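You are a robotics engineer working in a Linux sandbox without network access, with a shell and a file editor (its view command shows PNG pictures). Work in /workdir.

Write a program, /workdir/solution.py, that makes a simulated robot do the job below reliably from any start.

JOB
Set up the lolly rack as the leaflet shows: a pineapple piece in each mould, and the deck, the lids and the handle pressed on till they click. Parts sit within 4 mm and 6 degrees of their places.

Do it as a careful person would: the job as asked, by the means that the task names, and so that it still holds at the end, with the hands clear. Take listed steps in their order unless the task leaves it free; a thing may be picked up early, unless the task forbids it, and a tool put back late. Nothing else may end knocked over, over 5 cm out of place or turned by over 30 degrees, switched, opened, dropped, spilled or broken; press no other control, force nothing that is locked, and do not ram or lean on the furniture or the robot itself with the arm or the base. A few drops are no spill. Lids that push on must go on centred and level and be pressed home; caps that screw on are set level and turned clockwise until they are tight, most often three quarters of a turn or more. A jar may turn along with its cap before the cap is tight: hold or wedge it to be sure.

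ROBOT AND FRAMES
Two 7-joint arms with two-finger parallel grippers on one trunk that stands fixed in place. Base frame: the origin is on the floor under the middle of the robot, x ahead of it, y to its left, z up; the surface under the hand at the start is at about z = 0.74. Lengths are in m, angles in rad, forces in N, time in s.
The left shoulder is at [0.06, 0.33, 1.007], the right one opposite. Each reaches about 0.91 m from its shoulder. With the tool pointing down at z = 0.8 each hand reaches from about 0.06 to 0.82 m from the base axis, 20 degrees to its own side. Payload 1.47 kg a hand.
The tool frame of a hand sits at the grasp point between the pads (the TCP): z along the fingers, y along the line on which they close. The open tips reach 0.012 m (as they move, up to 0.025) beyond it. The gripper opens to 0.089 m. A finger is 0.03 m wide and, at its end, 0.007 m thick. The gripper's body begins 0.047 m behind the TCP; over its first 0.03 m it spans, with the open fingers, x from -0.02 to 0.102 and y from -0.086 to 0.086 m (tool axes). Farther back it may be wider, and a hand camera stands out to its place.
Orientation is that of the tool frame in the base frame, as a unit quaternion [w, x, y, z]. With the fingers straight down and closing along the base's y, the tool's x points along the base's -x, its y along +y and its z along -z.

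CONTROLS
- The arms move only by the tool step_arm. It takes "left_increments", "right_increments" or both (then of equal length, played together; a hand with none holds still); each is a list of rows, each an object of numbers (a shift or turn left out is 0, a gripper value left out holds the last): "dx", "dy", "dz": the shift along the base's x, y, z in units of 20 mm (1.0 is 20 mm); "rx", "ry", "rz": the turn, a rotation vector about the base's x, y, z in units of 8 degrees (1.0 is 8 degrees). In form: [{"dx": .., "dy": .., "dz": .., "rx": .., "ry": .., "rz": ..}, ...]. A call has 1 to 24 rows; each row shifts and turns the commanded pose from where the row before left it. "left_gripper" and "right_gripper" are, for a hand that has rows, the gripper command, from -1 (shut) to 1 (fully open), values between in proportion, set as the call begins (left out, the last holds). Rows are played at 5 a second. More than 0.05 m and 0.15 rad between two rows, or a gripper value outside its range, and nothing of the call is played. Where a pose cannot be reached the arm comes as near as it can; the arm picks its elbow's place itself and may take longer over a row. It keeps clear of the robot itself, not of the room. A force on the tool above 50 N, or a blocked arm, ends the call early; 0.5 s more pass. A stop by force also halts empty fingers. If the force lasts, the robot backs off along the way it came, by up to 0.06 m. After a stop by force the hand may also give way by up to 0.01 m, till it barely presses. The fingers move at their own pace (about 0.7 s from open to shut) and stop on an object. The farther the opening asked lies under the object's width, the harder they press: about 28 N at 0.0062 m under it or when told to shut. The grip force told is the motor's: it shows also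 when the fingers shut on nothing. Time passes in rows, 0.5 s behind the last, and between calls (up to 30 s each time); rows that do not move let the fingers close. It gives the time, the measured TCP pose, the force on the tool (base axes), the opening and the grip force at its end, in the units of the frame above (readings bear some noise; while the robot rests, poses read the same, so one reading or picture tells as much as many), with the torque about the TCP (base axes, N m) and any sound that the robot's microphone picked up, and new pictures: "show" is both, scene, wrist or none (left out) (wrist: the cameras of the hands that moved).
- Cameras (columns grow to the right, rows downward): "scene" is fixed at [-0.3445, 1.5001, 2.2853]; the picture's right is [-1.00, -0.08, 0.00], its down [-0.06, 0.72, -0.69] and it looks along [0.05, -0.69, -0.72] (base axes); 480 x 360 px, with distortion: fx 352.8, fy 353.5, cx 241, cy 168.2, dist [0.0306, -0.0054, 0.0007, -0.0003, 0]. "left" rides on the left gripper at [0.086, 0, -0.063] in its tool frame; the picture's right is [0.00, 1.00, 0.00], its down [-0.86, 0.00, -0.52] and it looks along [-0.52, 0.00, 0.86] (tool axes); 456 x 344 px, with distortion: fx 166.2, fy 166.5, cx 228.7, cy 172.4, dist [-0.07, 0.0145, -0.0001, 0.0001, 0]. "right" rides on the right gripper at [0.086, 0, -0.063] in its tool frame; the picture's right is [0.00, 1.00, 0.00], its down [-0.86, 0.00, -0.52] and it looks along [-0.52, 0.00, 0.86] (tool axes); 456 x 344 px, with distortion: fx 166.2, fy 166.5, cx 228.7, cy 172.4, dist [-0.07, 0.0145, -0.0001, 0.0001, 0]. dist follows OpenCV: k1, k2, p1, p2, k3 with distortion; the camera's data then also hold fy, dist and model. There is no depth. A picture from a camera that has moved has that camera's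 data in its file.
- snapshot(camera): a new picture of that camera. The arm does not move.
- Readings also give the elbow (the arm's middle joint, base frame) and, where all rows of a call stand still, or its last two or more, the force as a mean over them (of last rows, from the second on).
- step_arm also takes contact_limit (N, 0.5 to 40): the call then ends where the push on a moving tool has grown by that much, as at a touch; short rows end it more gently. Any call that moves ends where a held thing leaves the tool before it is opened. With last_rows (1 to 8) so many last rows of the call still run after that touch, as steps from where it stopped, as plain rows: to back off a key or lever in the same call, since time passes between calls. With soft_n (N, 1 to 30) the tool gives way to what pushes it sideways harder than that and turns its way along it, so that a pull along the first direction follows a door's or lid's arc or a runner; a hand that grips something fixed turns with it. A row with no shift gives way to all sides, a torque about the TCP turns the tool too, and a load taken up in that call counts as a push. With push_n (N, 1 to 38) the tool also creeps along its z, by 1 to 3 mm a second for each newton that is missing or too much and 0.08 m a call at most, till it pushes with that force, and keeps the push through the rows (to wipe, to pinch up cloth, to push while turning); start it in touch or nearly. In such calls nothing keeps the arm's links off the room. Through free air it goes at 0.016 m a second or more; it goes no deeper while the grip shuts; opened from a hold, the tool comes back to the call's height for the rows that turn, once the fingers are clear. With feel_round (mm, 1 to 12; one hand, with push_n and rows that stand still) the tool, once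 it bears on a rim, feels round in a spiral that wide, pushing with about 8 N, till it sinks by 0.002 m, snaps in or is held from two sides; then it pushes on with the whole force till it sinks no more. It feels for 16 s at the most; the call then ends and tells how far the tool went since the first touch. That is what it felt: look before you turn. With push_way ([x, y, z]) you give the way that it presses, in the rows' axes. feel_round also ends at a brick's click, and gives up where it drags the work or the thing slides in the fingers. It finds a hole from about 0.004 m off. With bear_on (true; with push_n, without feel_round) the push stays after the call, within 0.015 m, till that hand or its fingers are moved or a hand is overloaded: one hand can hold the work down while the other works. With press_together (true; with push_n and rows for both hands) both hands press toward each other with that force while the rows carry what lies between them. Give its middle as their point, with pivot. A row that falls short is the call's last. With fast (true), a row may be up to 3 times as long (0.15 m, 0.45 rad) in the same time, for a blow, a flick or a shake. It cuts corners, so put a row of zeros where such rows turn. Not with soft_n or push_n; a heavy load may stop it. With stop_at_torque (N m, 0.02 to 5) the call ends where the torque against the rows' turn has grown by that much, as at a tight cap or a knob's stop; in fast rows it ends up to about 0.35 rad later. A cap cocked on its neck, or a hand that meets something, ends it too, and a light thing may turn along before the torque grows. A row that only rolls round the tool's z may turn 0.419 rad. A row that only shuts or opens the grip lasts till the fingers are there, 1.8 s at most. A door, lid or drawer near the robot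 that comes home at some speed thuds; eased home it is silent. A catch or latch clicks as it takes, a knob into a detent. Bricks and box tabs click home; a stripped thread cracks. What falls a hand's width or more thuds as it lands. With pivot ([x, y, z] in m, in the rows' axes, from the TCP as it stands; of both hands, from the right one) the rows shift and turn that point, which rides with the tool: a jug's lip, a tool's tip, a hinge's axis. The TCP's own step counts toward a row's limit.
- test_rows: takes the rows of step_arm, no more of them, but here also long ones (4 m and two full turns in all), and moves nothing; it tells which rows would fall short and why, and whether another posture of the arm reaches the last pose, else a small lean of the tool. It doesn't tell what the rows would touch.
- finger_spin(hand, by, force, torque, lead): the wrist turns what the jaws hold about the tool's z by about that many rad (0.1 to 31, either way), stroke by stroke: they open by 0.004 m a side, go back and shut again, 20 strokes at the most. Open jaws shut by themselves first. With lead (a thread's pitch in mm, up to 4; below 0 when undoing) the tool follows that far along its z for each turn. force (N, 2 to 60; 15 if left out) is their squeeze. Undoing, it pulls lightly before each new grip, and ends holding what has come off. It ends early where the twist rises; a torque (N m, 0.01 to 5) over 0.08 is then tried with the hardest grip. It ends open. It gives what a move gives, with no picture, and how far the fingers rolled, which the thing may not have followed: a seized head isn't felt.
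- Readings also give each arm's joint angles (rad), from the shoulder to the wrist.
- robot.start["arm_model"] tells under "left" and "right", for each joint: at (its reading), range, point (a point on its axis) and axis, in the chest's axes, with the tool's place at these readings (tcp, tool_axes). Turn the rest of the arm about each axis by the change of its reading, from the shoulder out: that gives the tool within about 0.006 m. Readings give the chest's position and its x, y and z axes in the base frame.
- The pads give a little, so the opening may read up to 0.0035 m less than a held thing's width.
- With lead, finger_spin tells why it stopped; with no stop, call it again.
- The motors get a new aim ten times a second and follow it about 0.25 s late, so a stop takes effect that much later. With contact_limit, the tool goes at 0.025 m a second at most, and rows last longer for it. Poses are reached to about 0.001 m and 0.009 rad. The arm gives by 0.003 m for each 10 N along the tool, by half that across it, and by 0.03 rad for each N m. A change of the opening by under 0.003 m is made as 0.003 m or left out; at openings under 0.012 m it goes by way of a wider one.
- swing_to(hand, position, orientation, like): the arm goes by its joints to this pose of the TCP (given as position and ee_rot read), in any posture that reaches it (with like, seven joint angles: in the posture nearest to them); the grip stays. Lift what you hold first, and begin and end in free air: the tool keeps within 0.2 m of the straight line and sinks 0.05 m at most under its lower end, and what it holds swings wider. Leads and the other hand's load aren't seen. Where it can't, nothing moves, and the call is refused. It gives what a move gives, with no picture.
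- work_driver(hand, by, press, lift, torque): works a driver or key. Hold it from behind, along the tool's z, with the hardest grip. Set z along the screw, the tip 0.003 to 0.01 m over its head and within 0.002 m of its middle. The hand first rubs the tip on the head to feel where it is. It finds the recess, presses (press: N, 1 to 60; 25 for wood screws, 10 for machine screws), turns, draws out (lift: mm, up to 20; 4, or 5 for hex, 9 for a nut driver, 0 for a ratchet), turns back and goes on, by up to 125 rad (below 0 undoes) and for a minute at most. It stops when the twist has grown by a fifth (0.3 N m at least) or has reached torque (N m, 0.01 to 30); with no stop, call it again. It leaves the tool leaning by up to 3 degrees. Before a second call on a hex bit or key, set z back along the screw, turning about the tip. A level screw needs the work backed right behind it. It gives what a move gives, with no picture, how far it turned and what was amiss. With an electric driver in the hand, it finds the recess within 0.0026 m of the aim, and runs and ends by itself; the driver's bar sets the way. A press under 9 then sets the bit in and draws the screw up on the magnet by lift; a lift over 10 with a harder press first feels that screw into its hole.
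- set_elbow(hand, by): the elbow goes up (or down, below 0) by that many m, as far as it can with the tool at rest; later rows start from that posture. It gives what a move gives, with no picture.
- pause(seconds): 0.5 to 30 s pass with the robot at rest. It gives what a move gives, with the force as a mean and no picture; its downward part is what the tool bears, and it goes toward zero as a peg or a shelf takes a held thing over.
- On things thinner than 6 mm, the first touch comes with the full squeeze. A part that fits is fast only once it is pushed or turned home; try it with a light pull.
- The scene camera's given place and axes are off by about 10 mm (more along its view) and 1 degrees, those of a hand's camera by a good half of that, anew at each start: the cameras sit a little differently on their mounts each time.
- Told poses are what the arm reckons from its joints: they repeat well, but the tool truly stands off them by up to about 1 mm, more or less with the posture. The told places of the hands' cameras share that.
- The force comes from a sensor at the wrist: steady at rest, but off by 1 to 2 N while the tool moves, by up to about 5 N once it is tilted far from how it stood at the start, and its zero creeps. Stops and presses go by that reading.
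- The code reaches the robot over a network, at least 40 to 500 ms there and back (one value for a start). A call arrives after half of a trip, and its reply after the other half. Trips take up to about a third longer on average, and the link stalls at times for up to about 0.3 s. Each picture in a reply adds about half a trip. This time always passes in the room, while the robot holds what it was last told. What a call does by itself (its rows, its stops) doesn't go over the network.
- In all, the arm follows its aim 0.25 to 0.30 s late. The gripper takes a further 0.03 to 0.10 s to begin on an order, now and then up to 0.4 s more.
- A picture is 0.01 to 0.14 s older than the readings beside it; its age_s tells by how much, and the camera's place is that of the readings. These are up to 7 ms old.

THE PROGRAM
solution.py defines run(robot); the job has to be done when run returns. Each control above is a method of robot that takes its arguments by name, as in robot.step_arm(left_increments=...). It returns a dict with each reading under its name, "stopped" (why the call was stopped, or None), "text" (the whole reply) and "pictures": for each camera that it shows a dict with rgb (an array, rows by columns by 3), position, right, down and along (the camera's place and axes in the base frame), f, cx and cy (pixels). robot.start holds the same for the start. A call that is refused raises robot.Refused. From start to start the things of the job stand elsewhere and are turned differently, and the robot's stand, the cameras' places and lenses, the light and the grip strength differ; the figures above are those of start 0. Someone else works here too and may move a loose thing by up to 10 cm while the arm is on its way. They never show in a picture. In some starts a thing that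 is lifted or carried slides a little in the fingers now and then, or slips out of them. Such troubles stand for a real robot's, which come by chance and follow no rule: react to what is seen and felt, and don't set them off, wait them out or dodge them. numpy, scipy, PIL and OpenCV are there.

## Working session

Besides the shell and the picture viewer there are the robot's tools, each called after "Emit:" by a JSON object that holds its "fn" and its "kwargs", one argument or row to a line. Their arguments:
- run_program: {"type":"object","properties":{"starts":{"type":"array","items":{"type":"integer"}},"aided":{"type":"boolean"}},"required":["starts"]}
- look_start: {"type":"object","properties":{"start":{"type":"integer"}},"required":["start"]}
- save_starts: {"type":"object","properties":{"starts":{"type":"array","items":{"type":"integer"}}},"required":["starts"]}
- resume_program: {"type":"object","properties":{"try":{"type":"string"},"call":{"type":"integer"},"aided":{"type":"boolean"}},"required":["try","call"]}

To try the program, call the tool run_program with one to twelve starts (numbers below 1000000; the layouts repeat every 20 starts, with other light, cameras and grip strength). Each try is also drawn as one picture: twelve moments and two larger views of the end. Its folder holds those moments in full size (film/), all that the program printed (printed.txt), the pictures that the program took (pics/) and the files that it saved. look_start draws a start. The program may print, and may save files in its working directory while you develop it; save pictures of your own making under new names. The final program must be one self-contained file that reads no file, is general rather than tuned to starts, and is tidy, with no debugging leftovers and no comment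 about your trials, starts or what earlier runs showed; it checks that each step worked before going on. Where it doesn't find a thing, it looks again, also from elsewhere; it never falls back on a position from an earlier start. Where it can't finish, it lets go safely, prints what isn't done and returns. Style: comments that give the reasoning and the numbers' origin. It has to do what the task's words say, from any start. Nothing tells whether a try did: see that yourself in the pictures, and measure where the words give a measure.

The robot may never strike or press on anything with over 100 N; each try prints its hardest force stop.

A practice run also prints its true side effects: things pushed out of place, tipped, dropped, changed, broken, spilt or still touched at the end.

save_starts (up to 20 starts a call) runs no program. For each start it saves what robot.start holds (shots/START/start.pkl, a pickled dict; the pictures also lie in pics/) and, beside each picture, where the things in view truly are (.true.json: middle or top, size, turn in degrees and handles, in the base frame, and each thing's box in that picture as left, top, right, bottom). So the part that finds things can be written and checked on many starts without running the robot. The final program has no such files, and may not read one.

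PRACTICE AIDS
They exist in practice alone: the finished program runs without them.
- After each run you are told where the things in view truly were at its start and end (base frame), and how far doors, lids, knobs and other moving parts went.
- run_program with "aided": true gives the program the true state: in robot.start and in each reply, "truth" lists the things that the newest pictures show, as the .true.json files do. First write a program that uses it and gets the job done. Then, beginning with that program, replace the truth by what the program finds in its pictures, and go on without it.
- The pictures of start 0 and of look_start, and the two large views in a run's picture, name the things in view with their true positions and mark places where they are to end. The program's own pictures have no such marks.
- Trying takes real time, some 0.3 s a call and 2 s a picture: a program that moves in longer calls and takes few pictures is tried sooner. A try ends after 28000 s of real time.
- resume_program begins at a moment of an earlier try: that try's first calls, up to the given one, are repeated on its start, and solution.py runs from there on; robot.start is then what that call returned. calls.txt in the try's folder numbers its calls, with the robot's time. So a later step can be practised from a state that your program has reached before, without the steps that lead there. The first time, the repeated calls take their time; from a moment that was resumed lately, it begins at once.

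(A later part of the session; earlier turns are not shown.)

View /workdir/v/a.png

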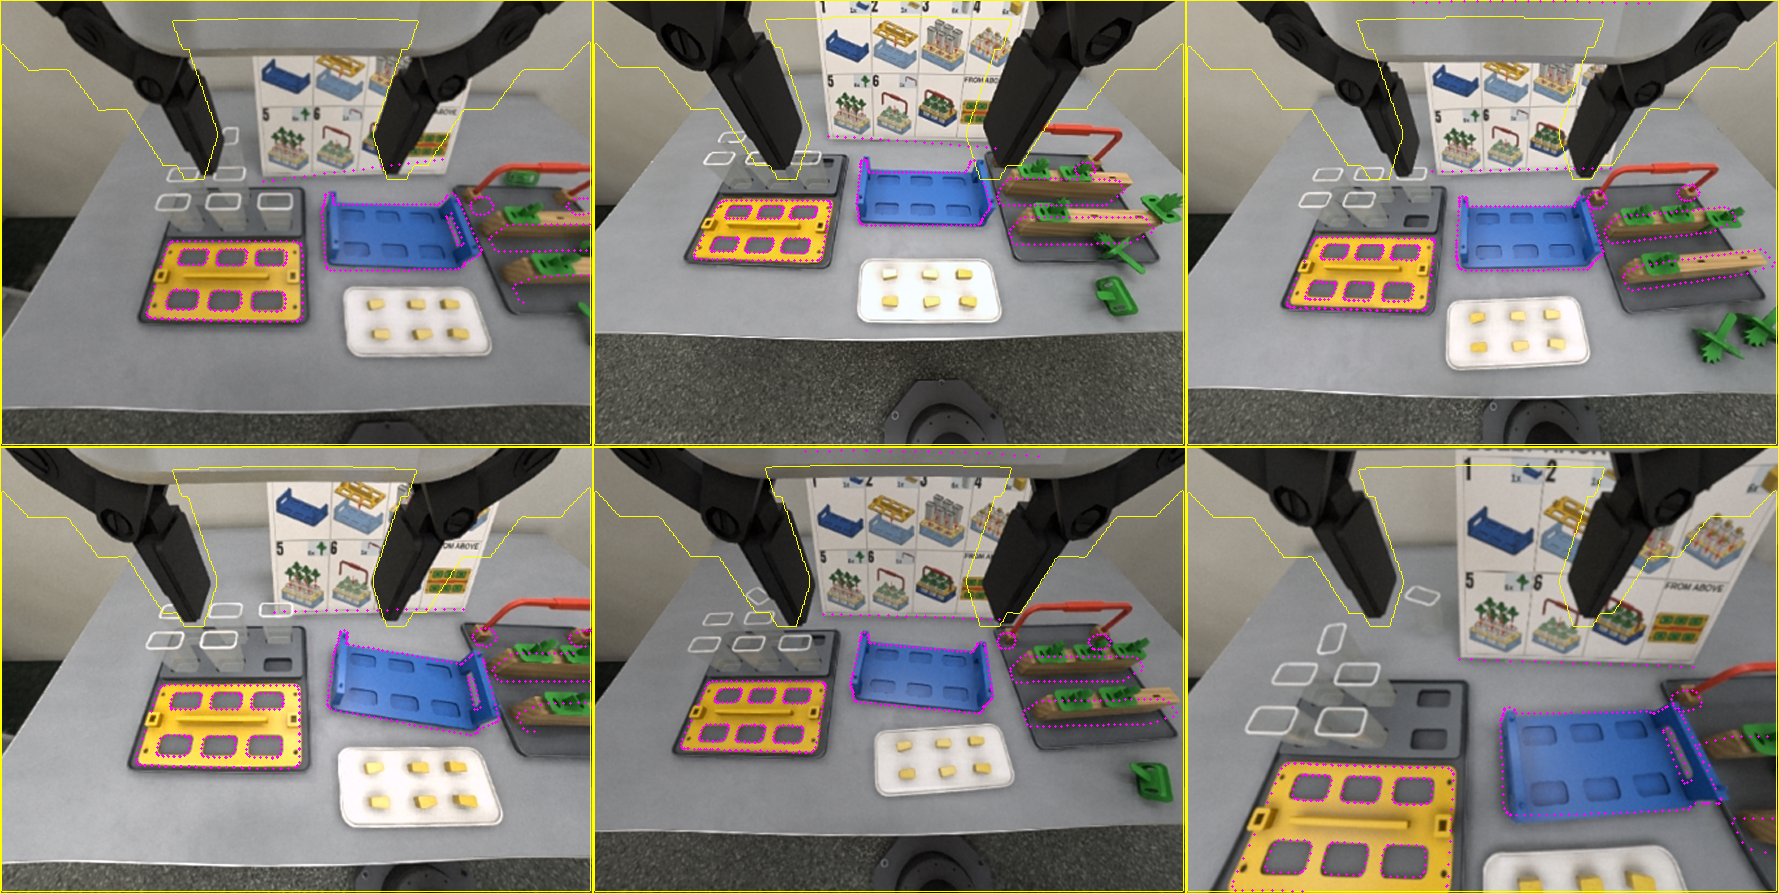

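```bash
cd /workdir && ls -la . src runs
```

```text
.:
total 120
drwxr-xr-x  8 agent agent 4096 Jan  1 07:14 .
drwxr-xr-x 22 root  root  4096 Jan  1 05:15 ..
-rw-r--r--  1 agent agent  623 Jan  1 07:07 cal004.pkl
-rw-r--r--  1 agent agent 1382 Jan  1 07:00 cam.py
-rw-r--r--  1 agent agent 2556 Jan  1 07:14 dev.py
-rw-r--r--  1 agent agent 1030 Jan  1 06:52 e1.py
-rw-r--r--  1 agent agent  900 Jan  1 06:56 e2.py
-rw-r--r--  1 agent agent 1594 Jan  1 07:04 e3.py
-rw-r--r--  1 agent agent 1134 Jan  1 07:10 e4.py
-rw-r--r--  1 agent agent 2235 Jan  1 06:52 explib.py
-rw-r--r--  1 agent agent 1313 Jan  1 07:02 m1.py
-rw-r--r--  1 agent agent  498 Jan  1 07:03 m2.py
-rw-r--r--  1 agent agent 1400 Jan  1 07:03 m3.py
-rw-r--r--  1 agent agent 1209 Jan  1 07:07 m4.py
-rw-r--r--  1 agent agent 2671 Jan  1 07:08 m5.py
-rw-r--r--  1 agent agent 2819 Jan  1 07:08 m6.py
-rw-r--r--  1 agent agent 1995 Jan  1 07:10 m7.py
-rw-r--r--  1 agent agent  927 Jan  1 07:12 m8.py
-rw-r--r--  1 agent agent  539 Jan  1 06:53 mont.py
-rw-r--r--  1 agent agent 3715 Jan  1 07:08 off.py
drwxr-xr-x  2 agent agent 4096 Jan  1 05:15 pics
drwxr-xr-x  9 agent agent 4096 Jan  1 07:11 runs
-rw-r--r--  1 agent agent  461 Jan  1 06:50 sheet.py
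drwxr-xr-x 22 agent agent 4096 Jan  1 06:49 shots
-rw-r--r--  1 agent agent 3369 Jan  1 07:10 solution.py
drwxr-xr-x  2 agent agent 4096 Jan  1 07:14 src
drwxr-xr-x  3 agent agent 4096 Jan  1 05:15 start0
-rw-r--r--  1 agent agent  822 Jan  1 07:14 t1.py
drwxr-xr-x  2 agent agent 4096 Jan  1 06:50 v

runs:
total 36
drwxr-xr-x 9 agent agent 4096 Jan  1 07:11 .
drwxr-xr-x 8 agent agent 4096 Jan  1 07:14 ..
drwxr-xr-x 3 agent agent 4096 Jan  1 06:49 002_start1
drwxr-xr-x 4 agent agent 4096 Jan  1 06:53 003_start0
drwxr-xr-x 4 agent agent 4096 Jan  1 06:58 004_start0
drwxr-xr-x 4 agent agent 4096 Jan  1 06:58 004_start2
drwxr-xr-x 4 agent agent 4096 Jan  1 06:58 004_start8
drwxr-xr-x 4 agent agent 4096 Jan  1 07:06 005_start0
drwxr-xr-x 4 agent agent 4096 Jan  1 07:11 006_start0

src:
total 44
drwxr-xr-x 2 agent agent  4096 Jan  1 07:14 .
drwxr-xr-x 8 agent agent  4096 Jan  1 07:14 ..
-rw-r--r-- 1 agent agent  4524 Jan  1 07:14 a_geom.py
-rw-r--r-- 1 agent agent  9032 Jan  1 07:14 b_parts.py
-rw-r--r-- 1 agent agent 15466 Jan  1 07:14 c_vision.py
```

```bash
cd /workdir && cat src/a_geom.py src/b_parts.py
```

```text
import numpy as np
import cv2
from scipy.spatial.transform import Rotation

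MM = 0.001
X, Y, Z = np.eye(3)
DEG = np.pi / 180


def turn(vector):
    return Rotation.from_rotvec(vector).as_matrix()


def turn_of(matrix):
    return Rotation.from_matrix(matrix).as_rotvec()


def unit(v):
    return v / (np.linalg.norm(v, axis=-1, keepdims=True) + 1e-12)


def frame(place=(0, 0, 0), axes=None):
    T = np.eye(4)
    T[:3, 3] = place
    if axes is not None:
        T[:3, :3] = axes
    return T


def level(x, y, z, yaw):
    return frame((x, y, z), turn(Z * yaw))


def inv(T):
    return frame(-T[:3, :3].T @ T[:3, 3], T[:3, :3].T)


def apply(T, points):
    return np.asarray(points) @ T[:3, :3].T + T[:3, 3]


def shifted(T, by):
    return frame(T[:3, 3] + by, T[:3, :3])


def yaw_of(T):
    return np.arctan2(T[1, 0], T[0, 0])


def tilt_of(T):
    return np.arccos(np.clip(T[2, 2], -1, 1))


def apart(A, B):
    """Distance and angle between two poses."""
    return np.linalg.norm(A[:3, 3] - B[:3, 3]), np.linalg.norm(turn_of(A[:3, :3] @ B[:3, :3].T))


HALF_TURN = frame(axes=np.diag([-1.0, -1.0, 1.0]))


def twin_nearest(T, to):
    """Every part looks the same after half a turn about its z; pick the twin nearest to a pose."""
    return T if T[:3, 0] @ to[:3, 0] + T[:3, 1] @ to[:3, 1] >= 0 else T @ HALF_TURN


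def rounded(length, width, radius=0.0, at=(0, 0), along=(6, 4), arc=3):
    """Outline of a rounded rectangle, anticlockwise."""
    corners = []
    for k, (sx, sy) in enumerate([(1, 1), (-1, 1), (-1, -1), (1, -1)]):
        a = (k + np.linspace(0, 1, arc + 1 if radius else 1)) * np.pi / 2
        middle = np.array([sx * (length / 2 - radius), sy * (width / 2 - radius)])
        corners.append(middle + radius * np.c_[np.cos(a), np.sin(a)])
    ring = []
    for k in range(4):
        ring += [corners[k], np.linspace(corners[k][-1], corners[(k + 1) % 4][0], along[k % 2] + 1)[1:-1]]
    return np.vstack(ring) + at


def circle(radius, at=(0, 0), n=10):
    a = np.arange(n) * 2 * np.pi / n
    return radius * np.c_[np.cos(a), np.sin(a)] + at


def divided(corners, n):
    corners = np.asarray(corners, float)
    return np.vstack([np.linspace(a, b, n, endpoint=False) for a, b in zip(corners, np.roll(corners, -1, 0))])


def raised(ring, height, plane='xy'):
    """A flat outline in mm as points in m, in one of a part's planes."""
    order = {'xy': [0, 1, 2], 'xz': [0, 2, 1], 'yz': [2, 0, 1]}[plane]
    return np.c_[ring, np.full(len(ring), height)][:, order] * MM


class Shape:
    """A part as convex solids and flat plates, with points and tangents along its edges."""

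    def __init__(self):
        self.solids, self.faces = [], []
        self.points, self.tangents = np.zeros((0, 3)), np.zeros((0, 3))

    def edges(self, starts, ends):
        self.points = np.vstack([self.points, (starts + ends) / 2])
        self.tangents = np.vstack([self.tangents, unit(ends - starts)])

    def ring(self, ring):
        self.edges(ring, np.roll(ring, -1, 0))

    def solid(self, bottom, top, steps=0):
        self.solids.append(np.vstack([bottom, top]))
        self.ring(bottom)
        self.ring(top)
        for k in range(steps):
            self.edges(bottom + (top - bottom) * k / steps, bottom + (top - bottom) * (k + 1) / steps)
        return self

    def plate(self, rings, low, high, plane='xy', slices=3):
        for height in np.linspace(low, high, slices):
            self.faces.append([raised(ring, height, plane) for ring in rings])
        for ring in self.faces[-1] + self.faces[-slices]:
            self.ring(ring)
        return self


def box(x, y, z, T=np.eye(4)):
    """A box from its spans in mm in the frame T, as (pose of its middle, half sizes)."""
    spans = np.sort(np.array([x, y, z], float), axis=1) * MM
    return T @ frame(spans.mean(1)), (spans[:, 1] - spans[:, 0]) / 2


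def placed(T, boxes):
    return [(T @ pose, half) for pose, half in boxes]


def distance(points, boxes):
    """How far each point is from the nearest box; below 0 inside one."""
    nearest = np.full(points.shape[:-1], 1.0)
    for pose, half in boxes:
        q = np.abs((points - pose[:3, 3]) @ pose[:3, :3]) - half
        outside = np.maximum(q, 0)
        inside = np.minimum(np.maximum(np.maximum(q[..., 0], q[..., 1]), q[..., 2]), 0)
        nearest = np.minimum(nearest, np.sqrt(np.einsum('...i,...i', outside, outside)) + inside)
    return nearest


def lattice(x, y, z):
    return np.stack(np.meshgrid(x, y, z, indexing='ij'), -1).reshape(-1, 3)


# ------------------------------------------------------------------------------------------------
# The parts. Sizes are in mm, measured on calibrated close-ups of the set. In each part's frame x
# is its long way and z is up when it is in its place.
# ------------------------------------------------------------------------------------------------

TABLE = 0.74
CELLS = [(68 * i, 36 * j) for j in (1, -1) for i in (-1, 0, 1)]
DECK_SEAT = 54 * MM             # top of the base's end walls
PEG_TOP = 64 * MM
MOULD_HEIGHT = 85 * MM
RIM_SEAT = 89 * MM              # a mould's rim over the table, in the rack's or the tray's pocket
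HOLDER_TOP = 54 * MM
HANDLE_SEAT = 57 * MM


class Part(Shape):
    """A shape with its colour, boxes that enclose it, and marks to search for it by: layers of
    (colour, height, points that have this colour, points that have not)."""

    def __init__(self, colour):
        super().__init__()
        self.colour, self.boxes, self.marks = colour, [], []


def grid_mm(xs, ys):
    return np.array([(x, y) for x in xs for y in ys], float)


def make_deck():
    deck = Part('yellow')
    holes = [rounded(51.4, 30, 8, cell, along=(4, 2), arc=2) for cell in CELLS]
    deck.plate([rounded(240, 130, 10, along=(20, 10))] + holes, 0, 3, slices=2)
    for ring, top in [(rounded(136, 7), 21)] + [(rounded(19, 21, 3, (x, 0), (1, 1)), 15) for x in (-109, 109)]:
        deck.solids.append(np.vstack([raised(ring, 3), raised(ring, top)]))
    deck.boxes = [box((-120, 120), (-65, 65), (0, 3)), box((-119, 119), (-11, 11), (3, 21))]
    deck.marks = [('yellow', 3, grid_mm((-108, -34, 34, 108), (-58, -36, 0, 36, 58)),
                   np.vstack([CELLS, grid_mm((-90, 0, 90), (-77, 77)), grid_mm((-132, 132), (-40, 40))]))]
    return deck


def make_base():
    base = Part('blue')
    floor = rounded(240, 130, 10, along=(24, 12))
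    base.solid(raised(floor, 0), raised(floor, 10))
    for side in (-1, 1):
        for y0, y1, low in [(-57.5, -35, 10), (35, 57.5, 10), (-57.5, 57.5, 39)]:
            ring = rounded(11.4, y1 - y0, at=(112 * side, (y0 + y1) / 2), along=(1, 3 if low == 10 else 12))
            base.solid(raised(ring, low), raised(ring, 54), steps=5 if low == 10 else 1)
        for y in (-46, 46):
            base.solids.append(np.vstack([raised(circle(2.5, (112 * side, y)), 54),
                                          raised(circle(1.5, (112 * side, y)), 64)]))
        base.boxes.append(box((106 * side, 118 * side), (-58, 58), (0, 60)))
    base.boxes.append(box((-120, 120), (-65, 65), (0, 10)))
    base.marks = [('blue', 10, grid_mm((-100, -50, 0, 50, 100), (-55, 0, 55)), grid_mm((-60, 0, 60), (-80, 80))),
                  ('blue', 54, grid_mm((-112, 112), (-50, -25, 0, 25, 50)), grid_mm((-135, 135), (-30, 30)))]
    return base


def make_mould():
    """Only the white rim of a clear mould shows well; the frame is in the rim's middle."""
    mould = Part('rim')
    mould.ring(raised(rounded(52, 30, 7, along=(10, 5), arc=3), -0.5))
    mould.boxes = [box((-27, 27), (-16, 16), (-85, 0))]
    mould.marks = [('rim', 0, rounded(52, 30, 7, along=(5, 2), arc=1),
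                    np.vstack([rounded(40, 18, along=(3, 1)), rounded(64, 42, along=(3, 2))]))]
    return mould


def make_piece():
    piece = Part('yellow')
    ring = rounded(24, 12, along=(6, 4))
    piece.solid(raised(ring, 0), raised(ring, 16), steps=3)
    piece.boxes = [box((-12, 12), (-7, 7), (0, 16))]
    piece.marks = [('yellow', 14, grid_mm((-9, -3, 3, 9), (-3, 3)), rounded(46, 36, 14, along=(2, 1), arc=2))]
    return piece


def make_lid():
    """The frame is in the plate's underside, where the lid rests on a mould's rim."""
    lid = Part('green')
    plate = rounded(58, 36, 9, along=(10, 5), arc=4)
    lid.solid(raised(plate, 0), raised(plate, 3))
    lid.solid(raised(rounded(45, 24, 5), -6), raised(rounded(49, 27, 6), 0))
    a = np.linspace(np.pi, 2 * np.pi, 7)
    side = np.linspace(-6, -46, 11)[:-1]
    stick = np.vstack([np.c_[np.full(10, -6), side], np.c_[6 * np.cos(a), 6 * np.sin(a) - 46],
                       np.c_[np.full(10, 6), side[::-1]]])
    lid.solid(raised(stick, -1.2, 'xz'), raised(stick, 1.2, 'xz'))
    half = [(8, 3), (9.5, 13), (14, 24), (7.5, 22), (9, 32), (3.5, 27)]
    lid.plate([divided(half + [(0, 37)] + [(-x, z) for x, z in half[::-1]], 2)], -5, 5, 'xz', slices=6)
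    lid.boxes = [box((-29, 29), (-10, 10), (0, 3)), box((-22, 22), (-18, 18), (0, 3)),
                 box((-26.5, 26.5), (-15.5, 15.5), (0, 3)), box((-23, 23), (-12.5, 12.5), (-6, 0)),
                 box((-6, 6), (-1.3, 1.3), (-52, -6)), box((-9.5, 9.5), (-5, 5), (3, 35)),
                 box((-13, 13), (-5, 5), (16, 25))]
    return lid


def make_handle():
    """The frame is midway between the tips of the legs."""
    handle = Part('red')
    a = np.linspace(0, np.pi / 2, 5)
    for side in (-1, 1):
        rails = []
        for out in (-3.6, 3.6):
            path = np.vstack([np.c_[np.full(9, 109 + out), np.linspace(0, 76, 10)[:-1]],
                              np.c_[90 + (19 + out) * np.cos(a), 76 + (19 + out) * np.sin(a)],
                              np.c_[np.linspace(90, 39, 7)[1:], np.full(6, 95 + out)]]) * (side, 1)
            rails += [raised(path, y, 'xz') for y in (-4.9, 4.9)]
        for rail in rails:
            handle.edges(rail[:-1], rail[1:])
        handle.solids += [np.vstack([rail[k:k + 2] for rail in rails]) for k in range(len(rails[0]) - 1)]
        handle.boxes += [box((105 * side, 113 * side), (-5, 5), (0, 86)),
                         box((96 * side, 109 * side), (-5, 5), (82, 97))]
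    sleeve = rounded(78, 15, along=(10, 2))
    handle.solid(raised(sleeve, 88), raised(sleeve, 101), steps=2)
    handle.boxes += [box((-98, 98), (-5, 5), (91, 99)), box((-39, 39), (-7.5, 7.5), (88, 101))]
    handle.marks = [('red', 96, grid_mm(range(-100, 101, 20), (0,)), grid_mm((-70, 0, 70), (-25, 25)))]
    return handle


def make_holder():
    """The two slotted bars in which lids stand and the two blocks in which the handle stands."""
    holder = Part('wood')
    for side in (-1, 1):
        bar = rounded(234, 28, at=(0, 45 * side), along=(20, 3))
        block = rounded(25, 25, at=(110 * side, 125), along=(3, 3))
        holder.solid(raised(bar, 4), raised(bar, 54), steps=4).solid(raised(block, 4), raised(block, 27), steps=2)
        holder.boxes += [box((-117, 117), (31 * side, 59 * side), (0, 54)),
                         box((97 * side, 123 * side), (112, 138), (0, 27))]
    holder.boxes.append(box((-135, 135), (-92, 152), (-10, 4)))
    along = (-110, -41, 0, 41, 110)
    holder.marks = [('wood', 54, grid_mm(along, (-53, -37, 37, 53)),
                     np.vstack([grid_mm(along, (-85, 0, 85)), grid_mm((-135, 135), (-45, 45))])),
                    ('wood', 27, grid_mm((-118, -102, 102, 118), (125,)), grid_mm((-60, 60), (125,)))]
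    return holder


def make_leaflet():
    """An A3 sheet that leans back by 30 degrees on a prop; it is known by its coloured drawings."""
    leaflet = Part(None)
    lean = frame((0, 0, 0.0045), turn(-X * 30 * DEG))
    leaflet.boxes = [box((-212, 212), (0, 5), (0, 303), lean), box((-212, 212), (75, 170), (0, 125))]
    drawings = [('blue', 185, (-175, -150, -125), (-200, -102)), ('blue', 165, (-70, -51, -30), (0, 102)),
                ('yellow', 211, (-70, -51, -30), (-102, 0)), ('green', 86, (-165, -154, 35, 60), (-102, 0)),
                ('green', 79, (127, 152, 176), (95, 205)), ('green', 51, (127, 152, 176), (95, 205)),
                ('yellow', 90, (115, 140, 165, 190), (95,)), ('yellow', 42, (115, 140, 165, 190), (0,)),
                ('blue', 55, (12, 80, 90), (-5, 102))]
    for colour, up, on, off in drawings:
        _, back, height = apply(lean, Z * up * MM) / MM
        leaflet.marks.append((colour, height, grid_mm(on, (back,)), grid_mm(off, (back,))))
    return leaflet


DECK, BASE, MOULD, PIECE = make_deck(), make_base(), make_mould(), make_piece()
LID, HANDLE, HOLDER, LEAFLET = make_lid(), make_handle(), make_holder(), make_leaflet()

OPEN = 0.0888


def tip_reach(gap):
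    """The fingers swing on 55 mm links, so their tips lie 12 mm (open) to 25 mm past the TCP."""
    return np.sqrt(0.055 ** 2 - (gap / 2 - 0.009) ** 2) - 0.030


def gripper_boxes(gap):
    """The gripper in its tool frame: fingers and links first, then palm, body and camera."""
    pad, tip = gap / 2 / MM, tip_reach(gap) / MM
    boxes = []
    for s in (-1, 1):
        boxes += [box((-16, 16), (s * pad, s * (pad + 7)), (tip - 9, tip)),
                  box((-16, 16), (s * pad, s * (pad + 13)), (tip - 40, tip - 9)),
                  box((-15, 15), (s * (pad + 2), s * (pad + 24)), (tip - 54, tip - 35)),
                  box((-15, 15), (s * (pad + 4), s * (pad + 36)), (tip - 72, tip - 48)),
                  box((-15, 15), (s * 20, s * max(60, pad + 41)), (-100, tip - 68))]
    return boxes + [box((-20, 20), (-50, 50), (-80, -47)), box((-38, 38), (-52, 52), (-290, -75)),
                    box((68, 102), (-24, 24), (-100, -47))]
```

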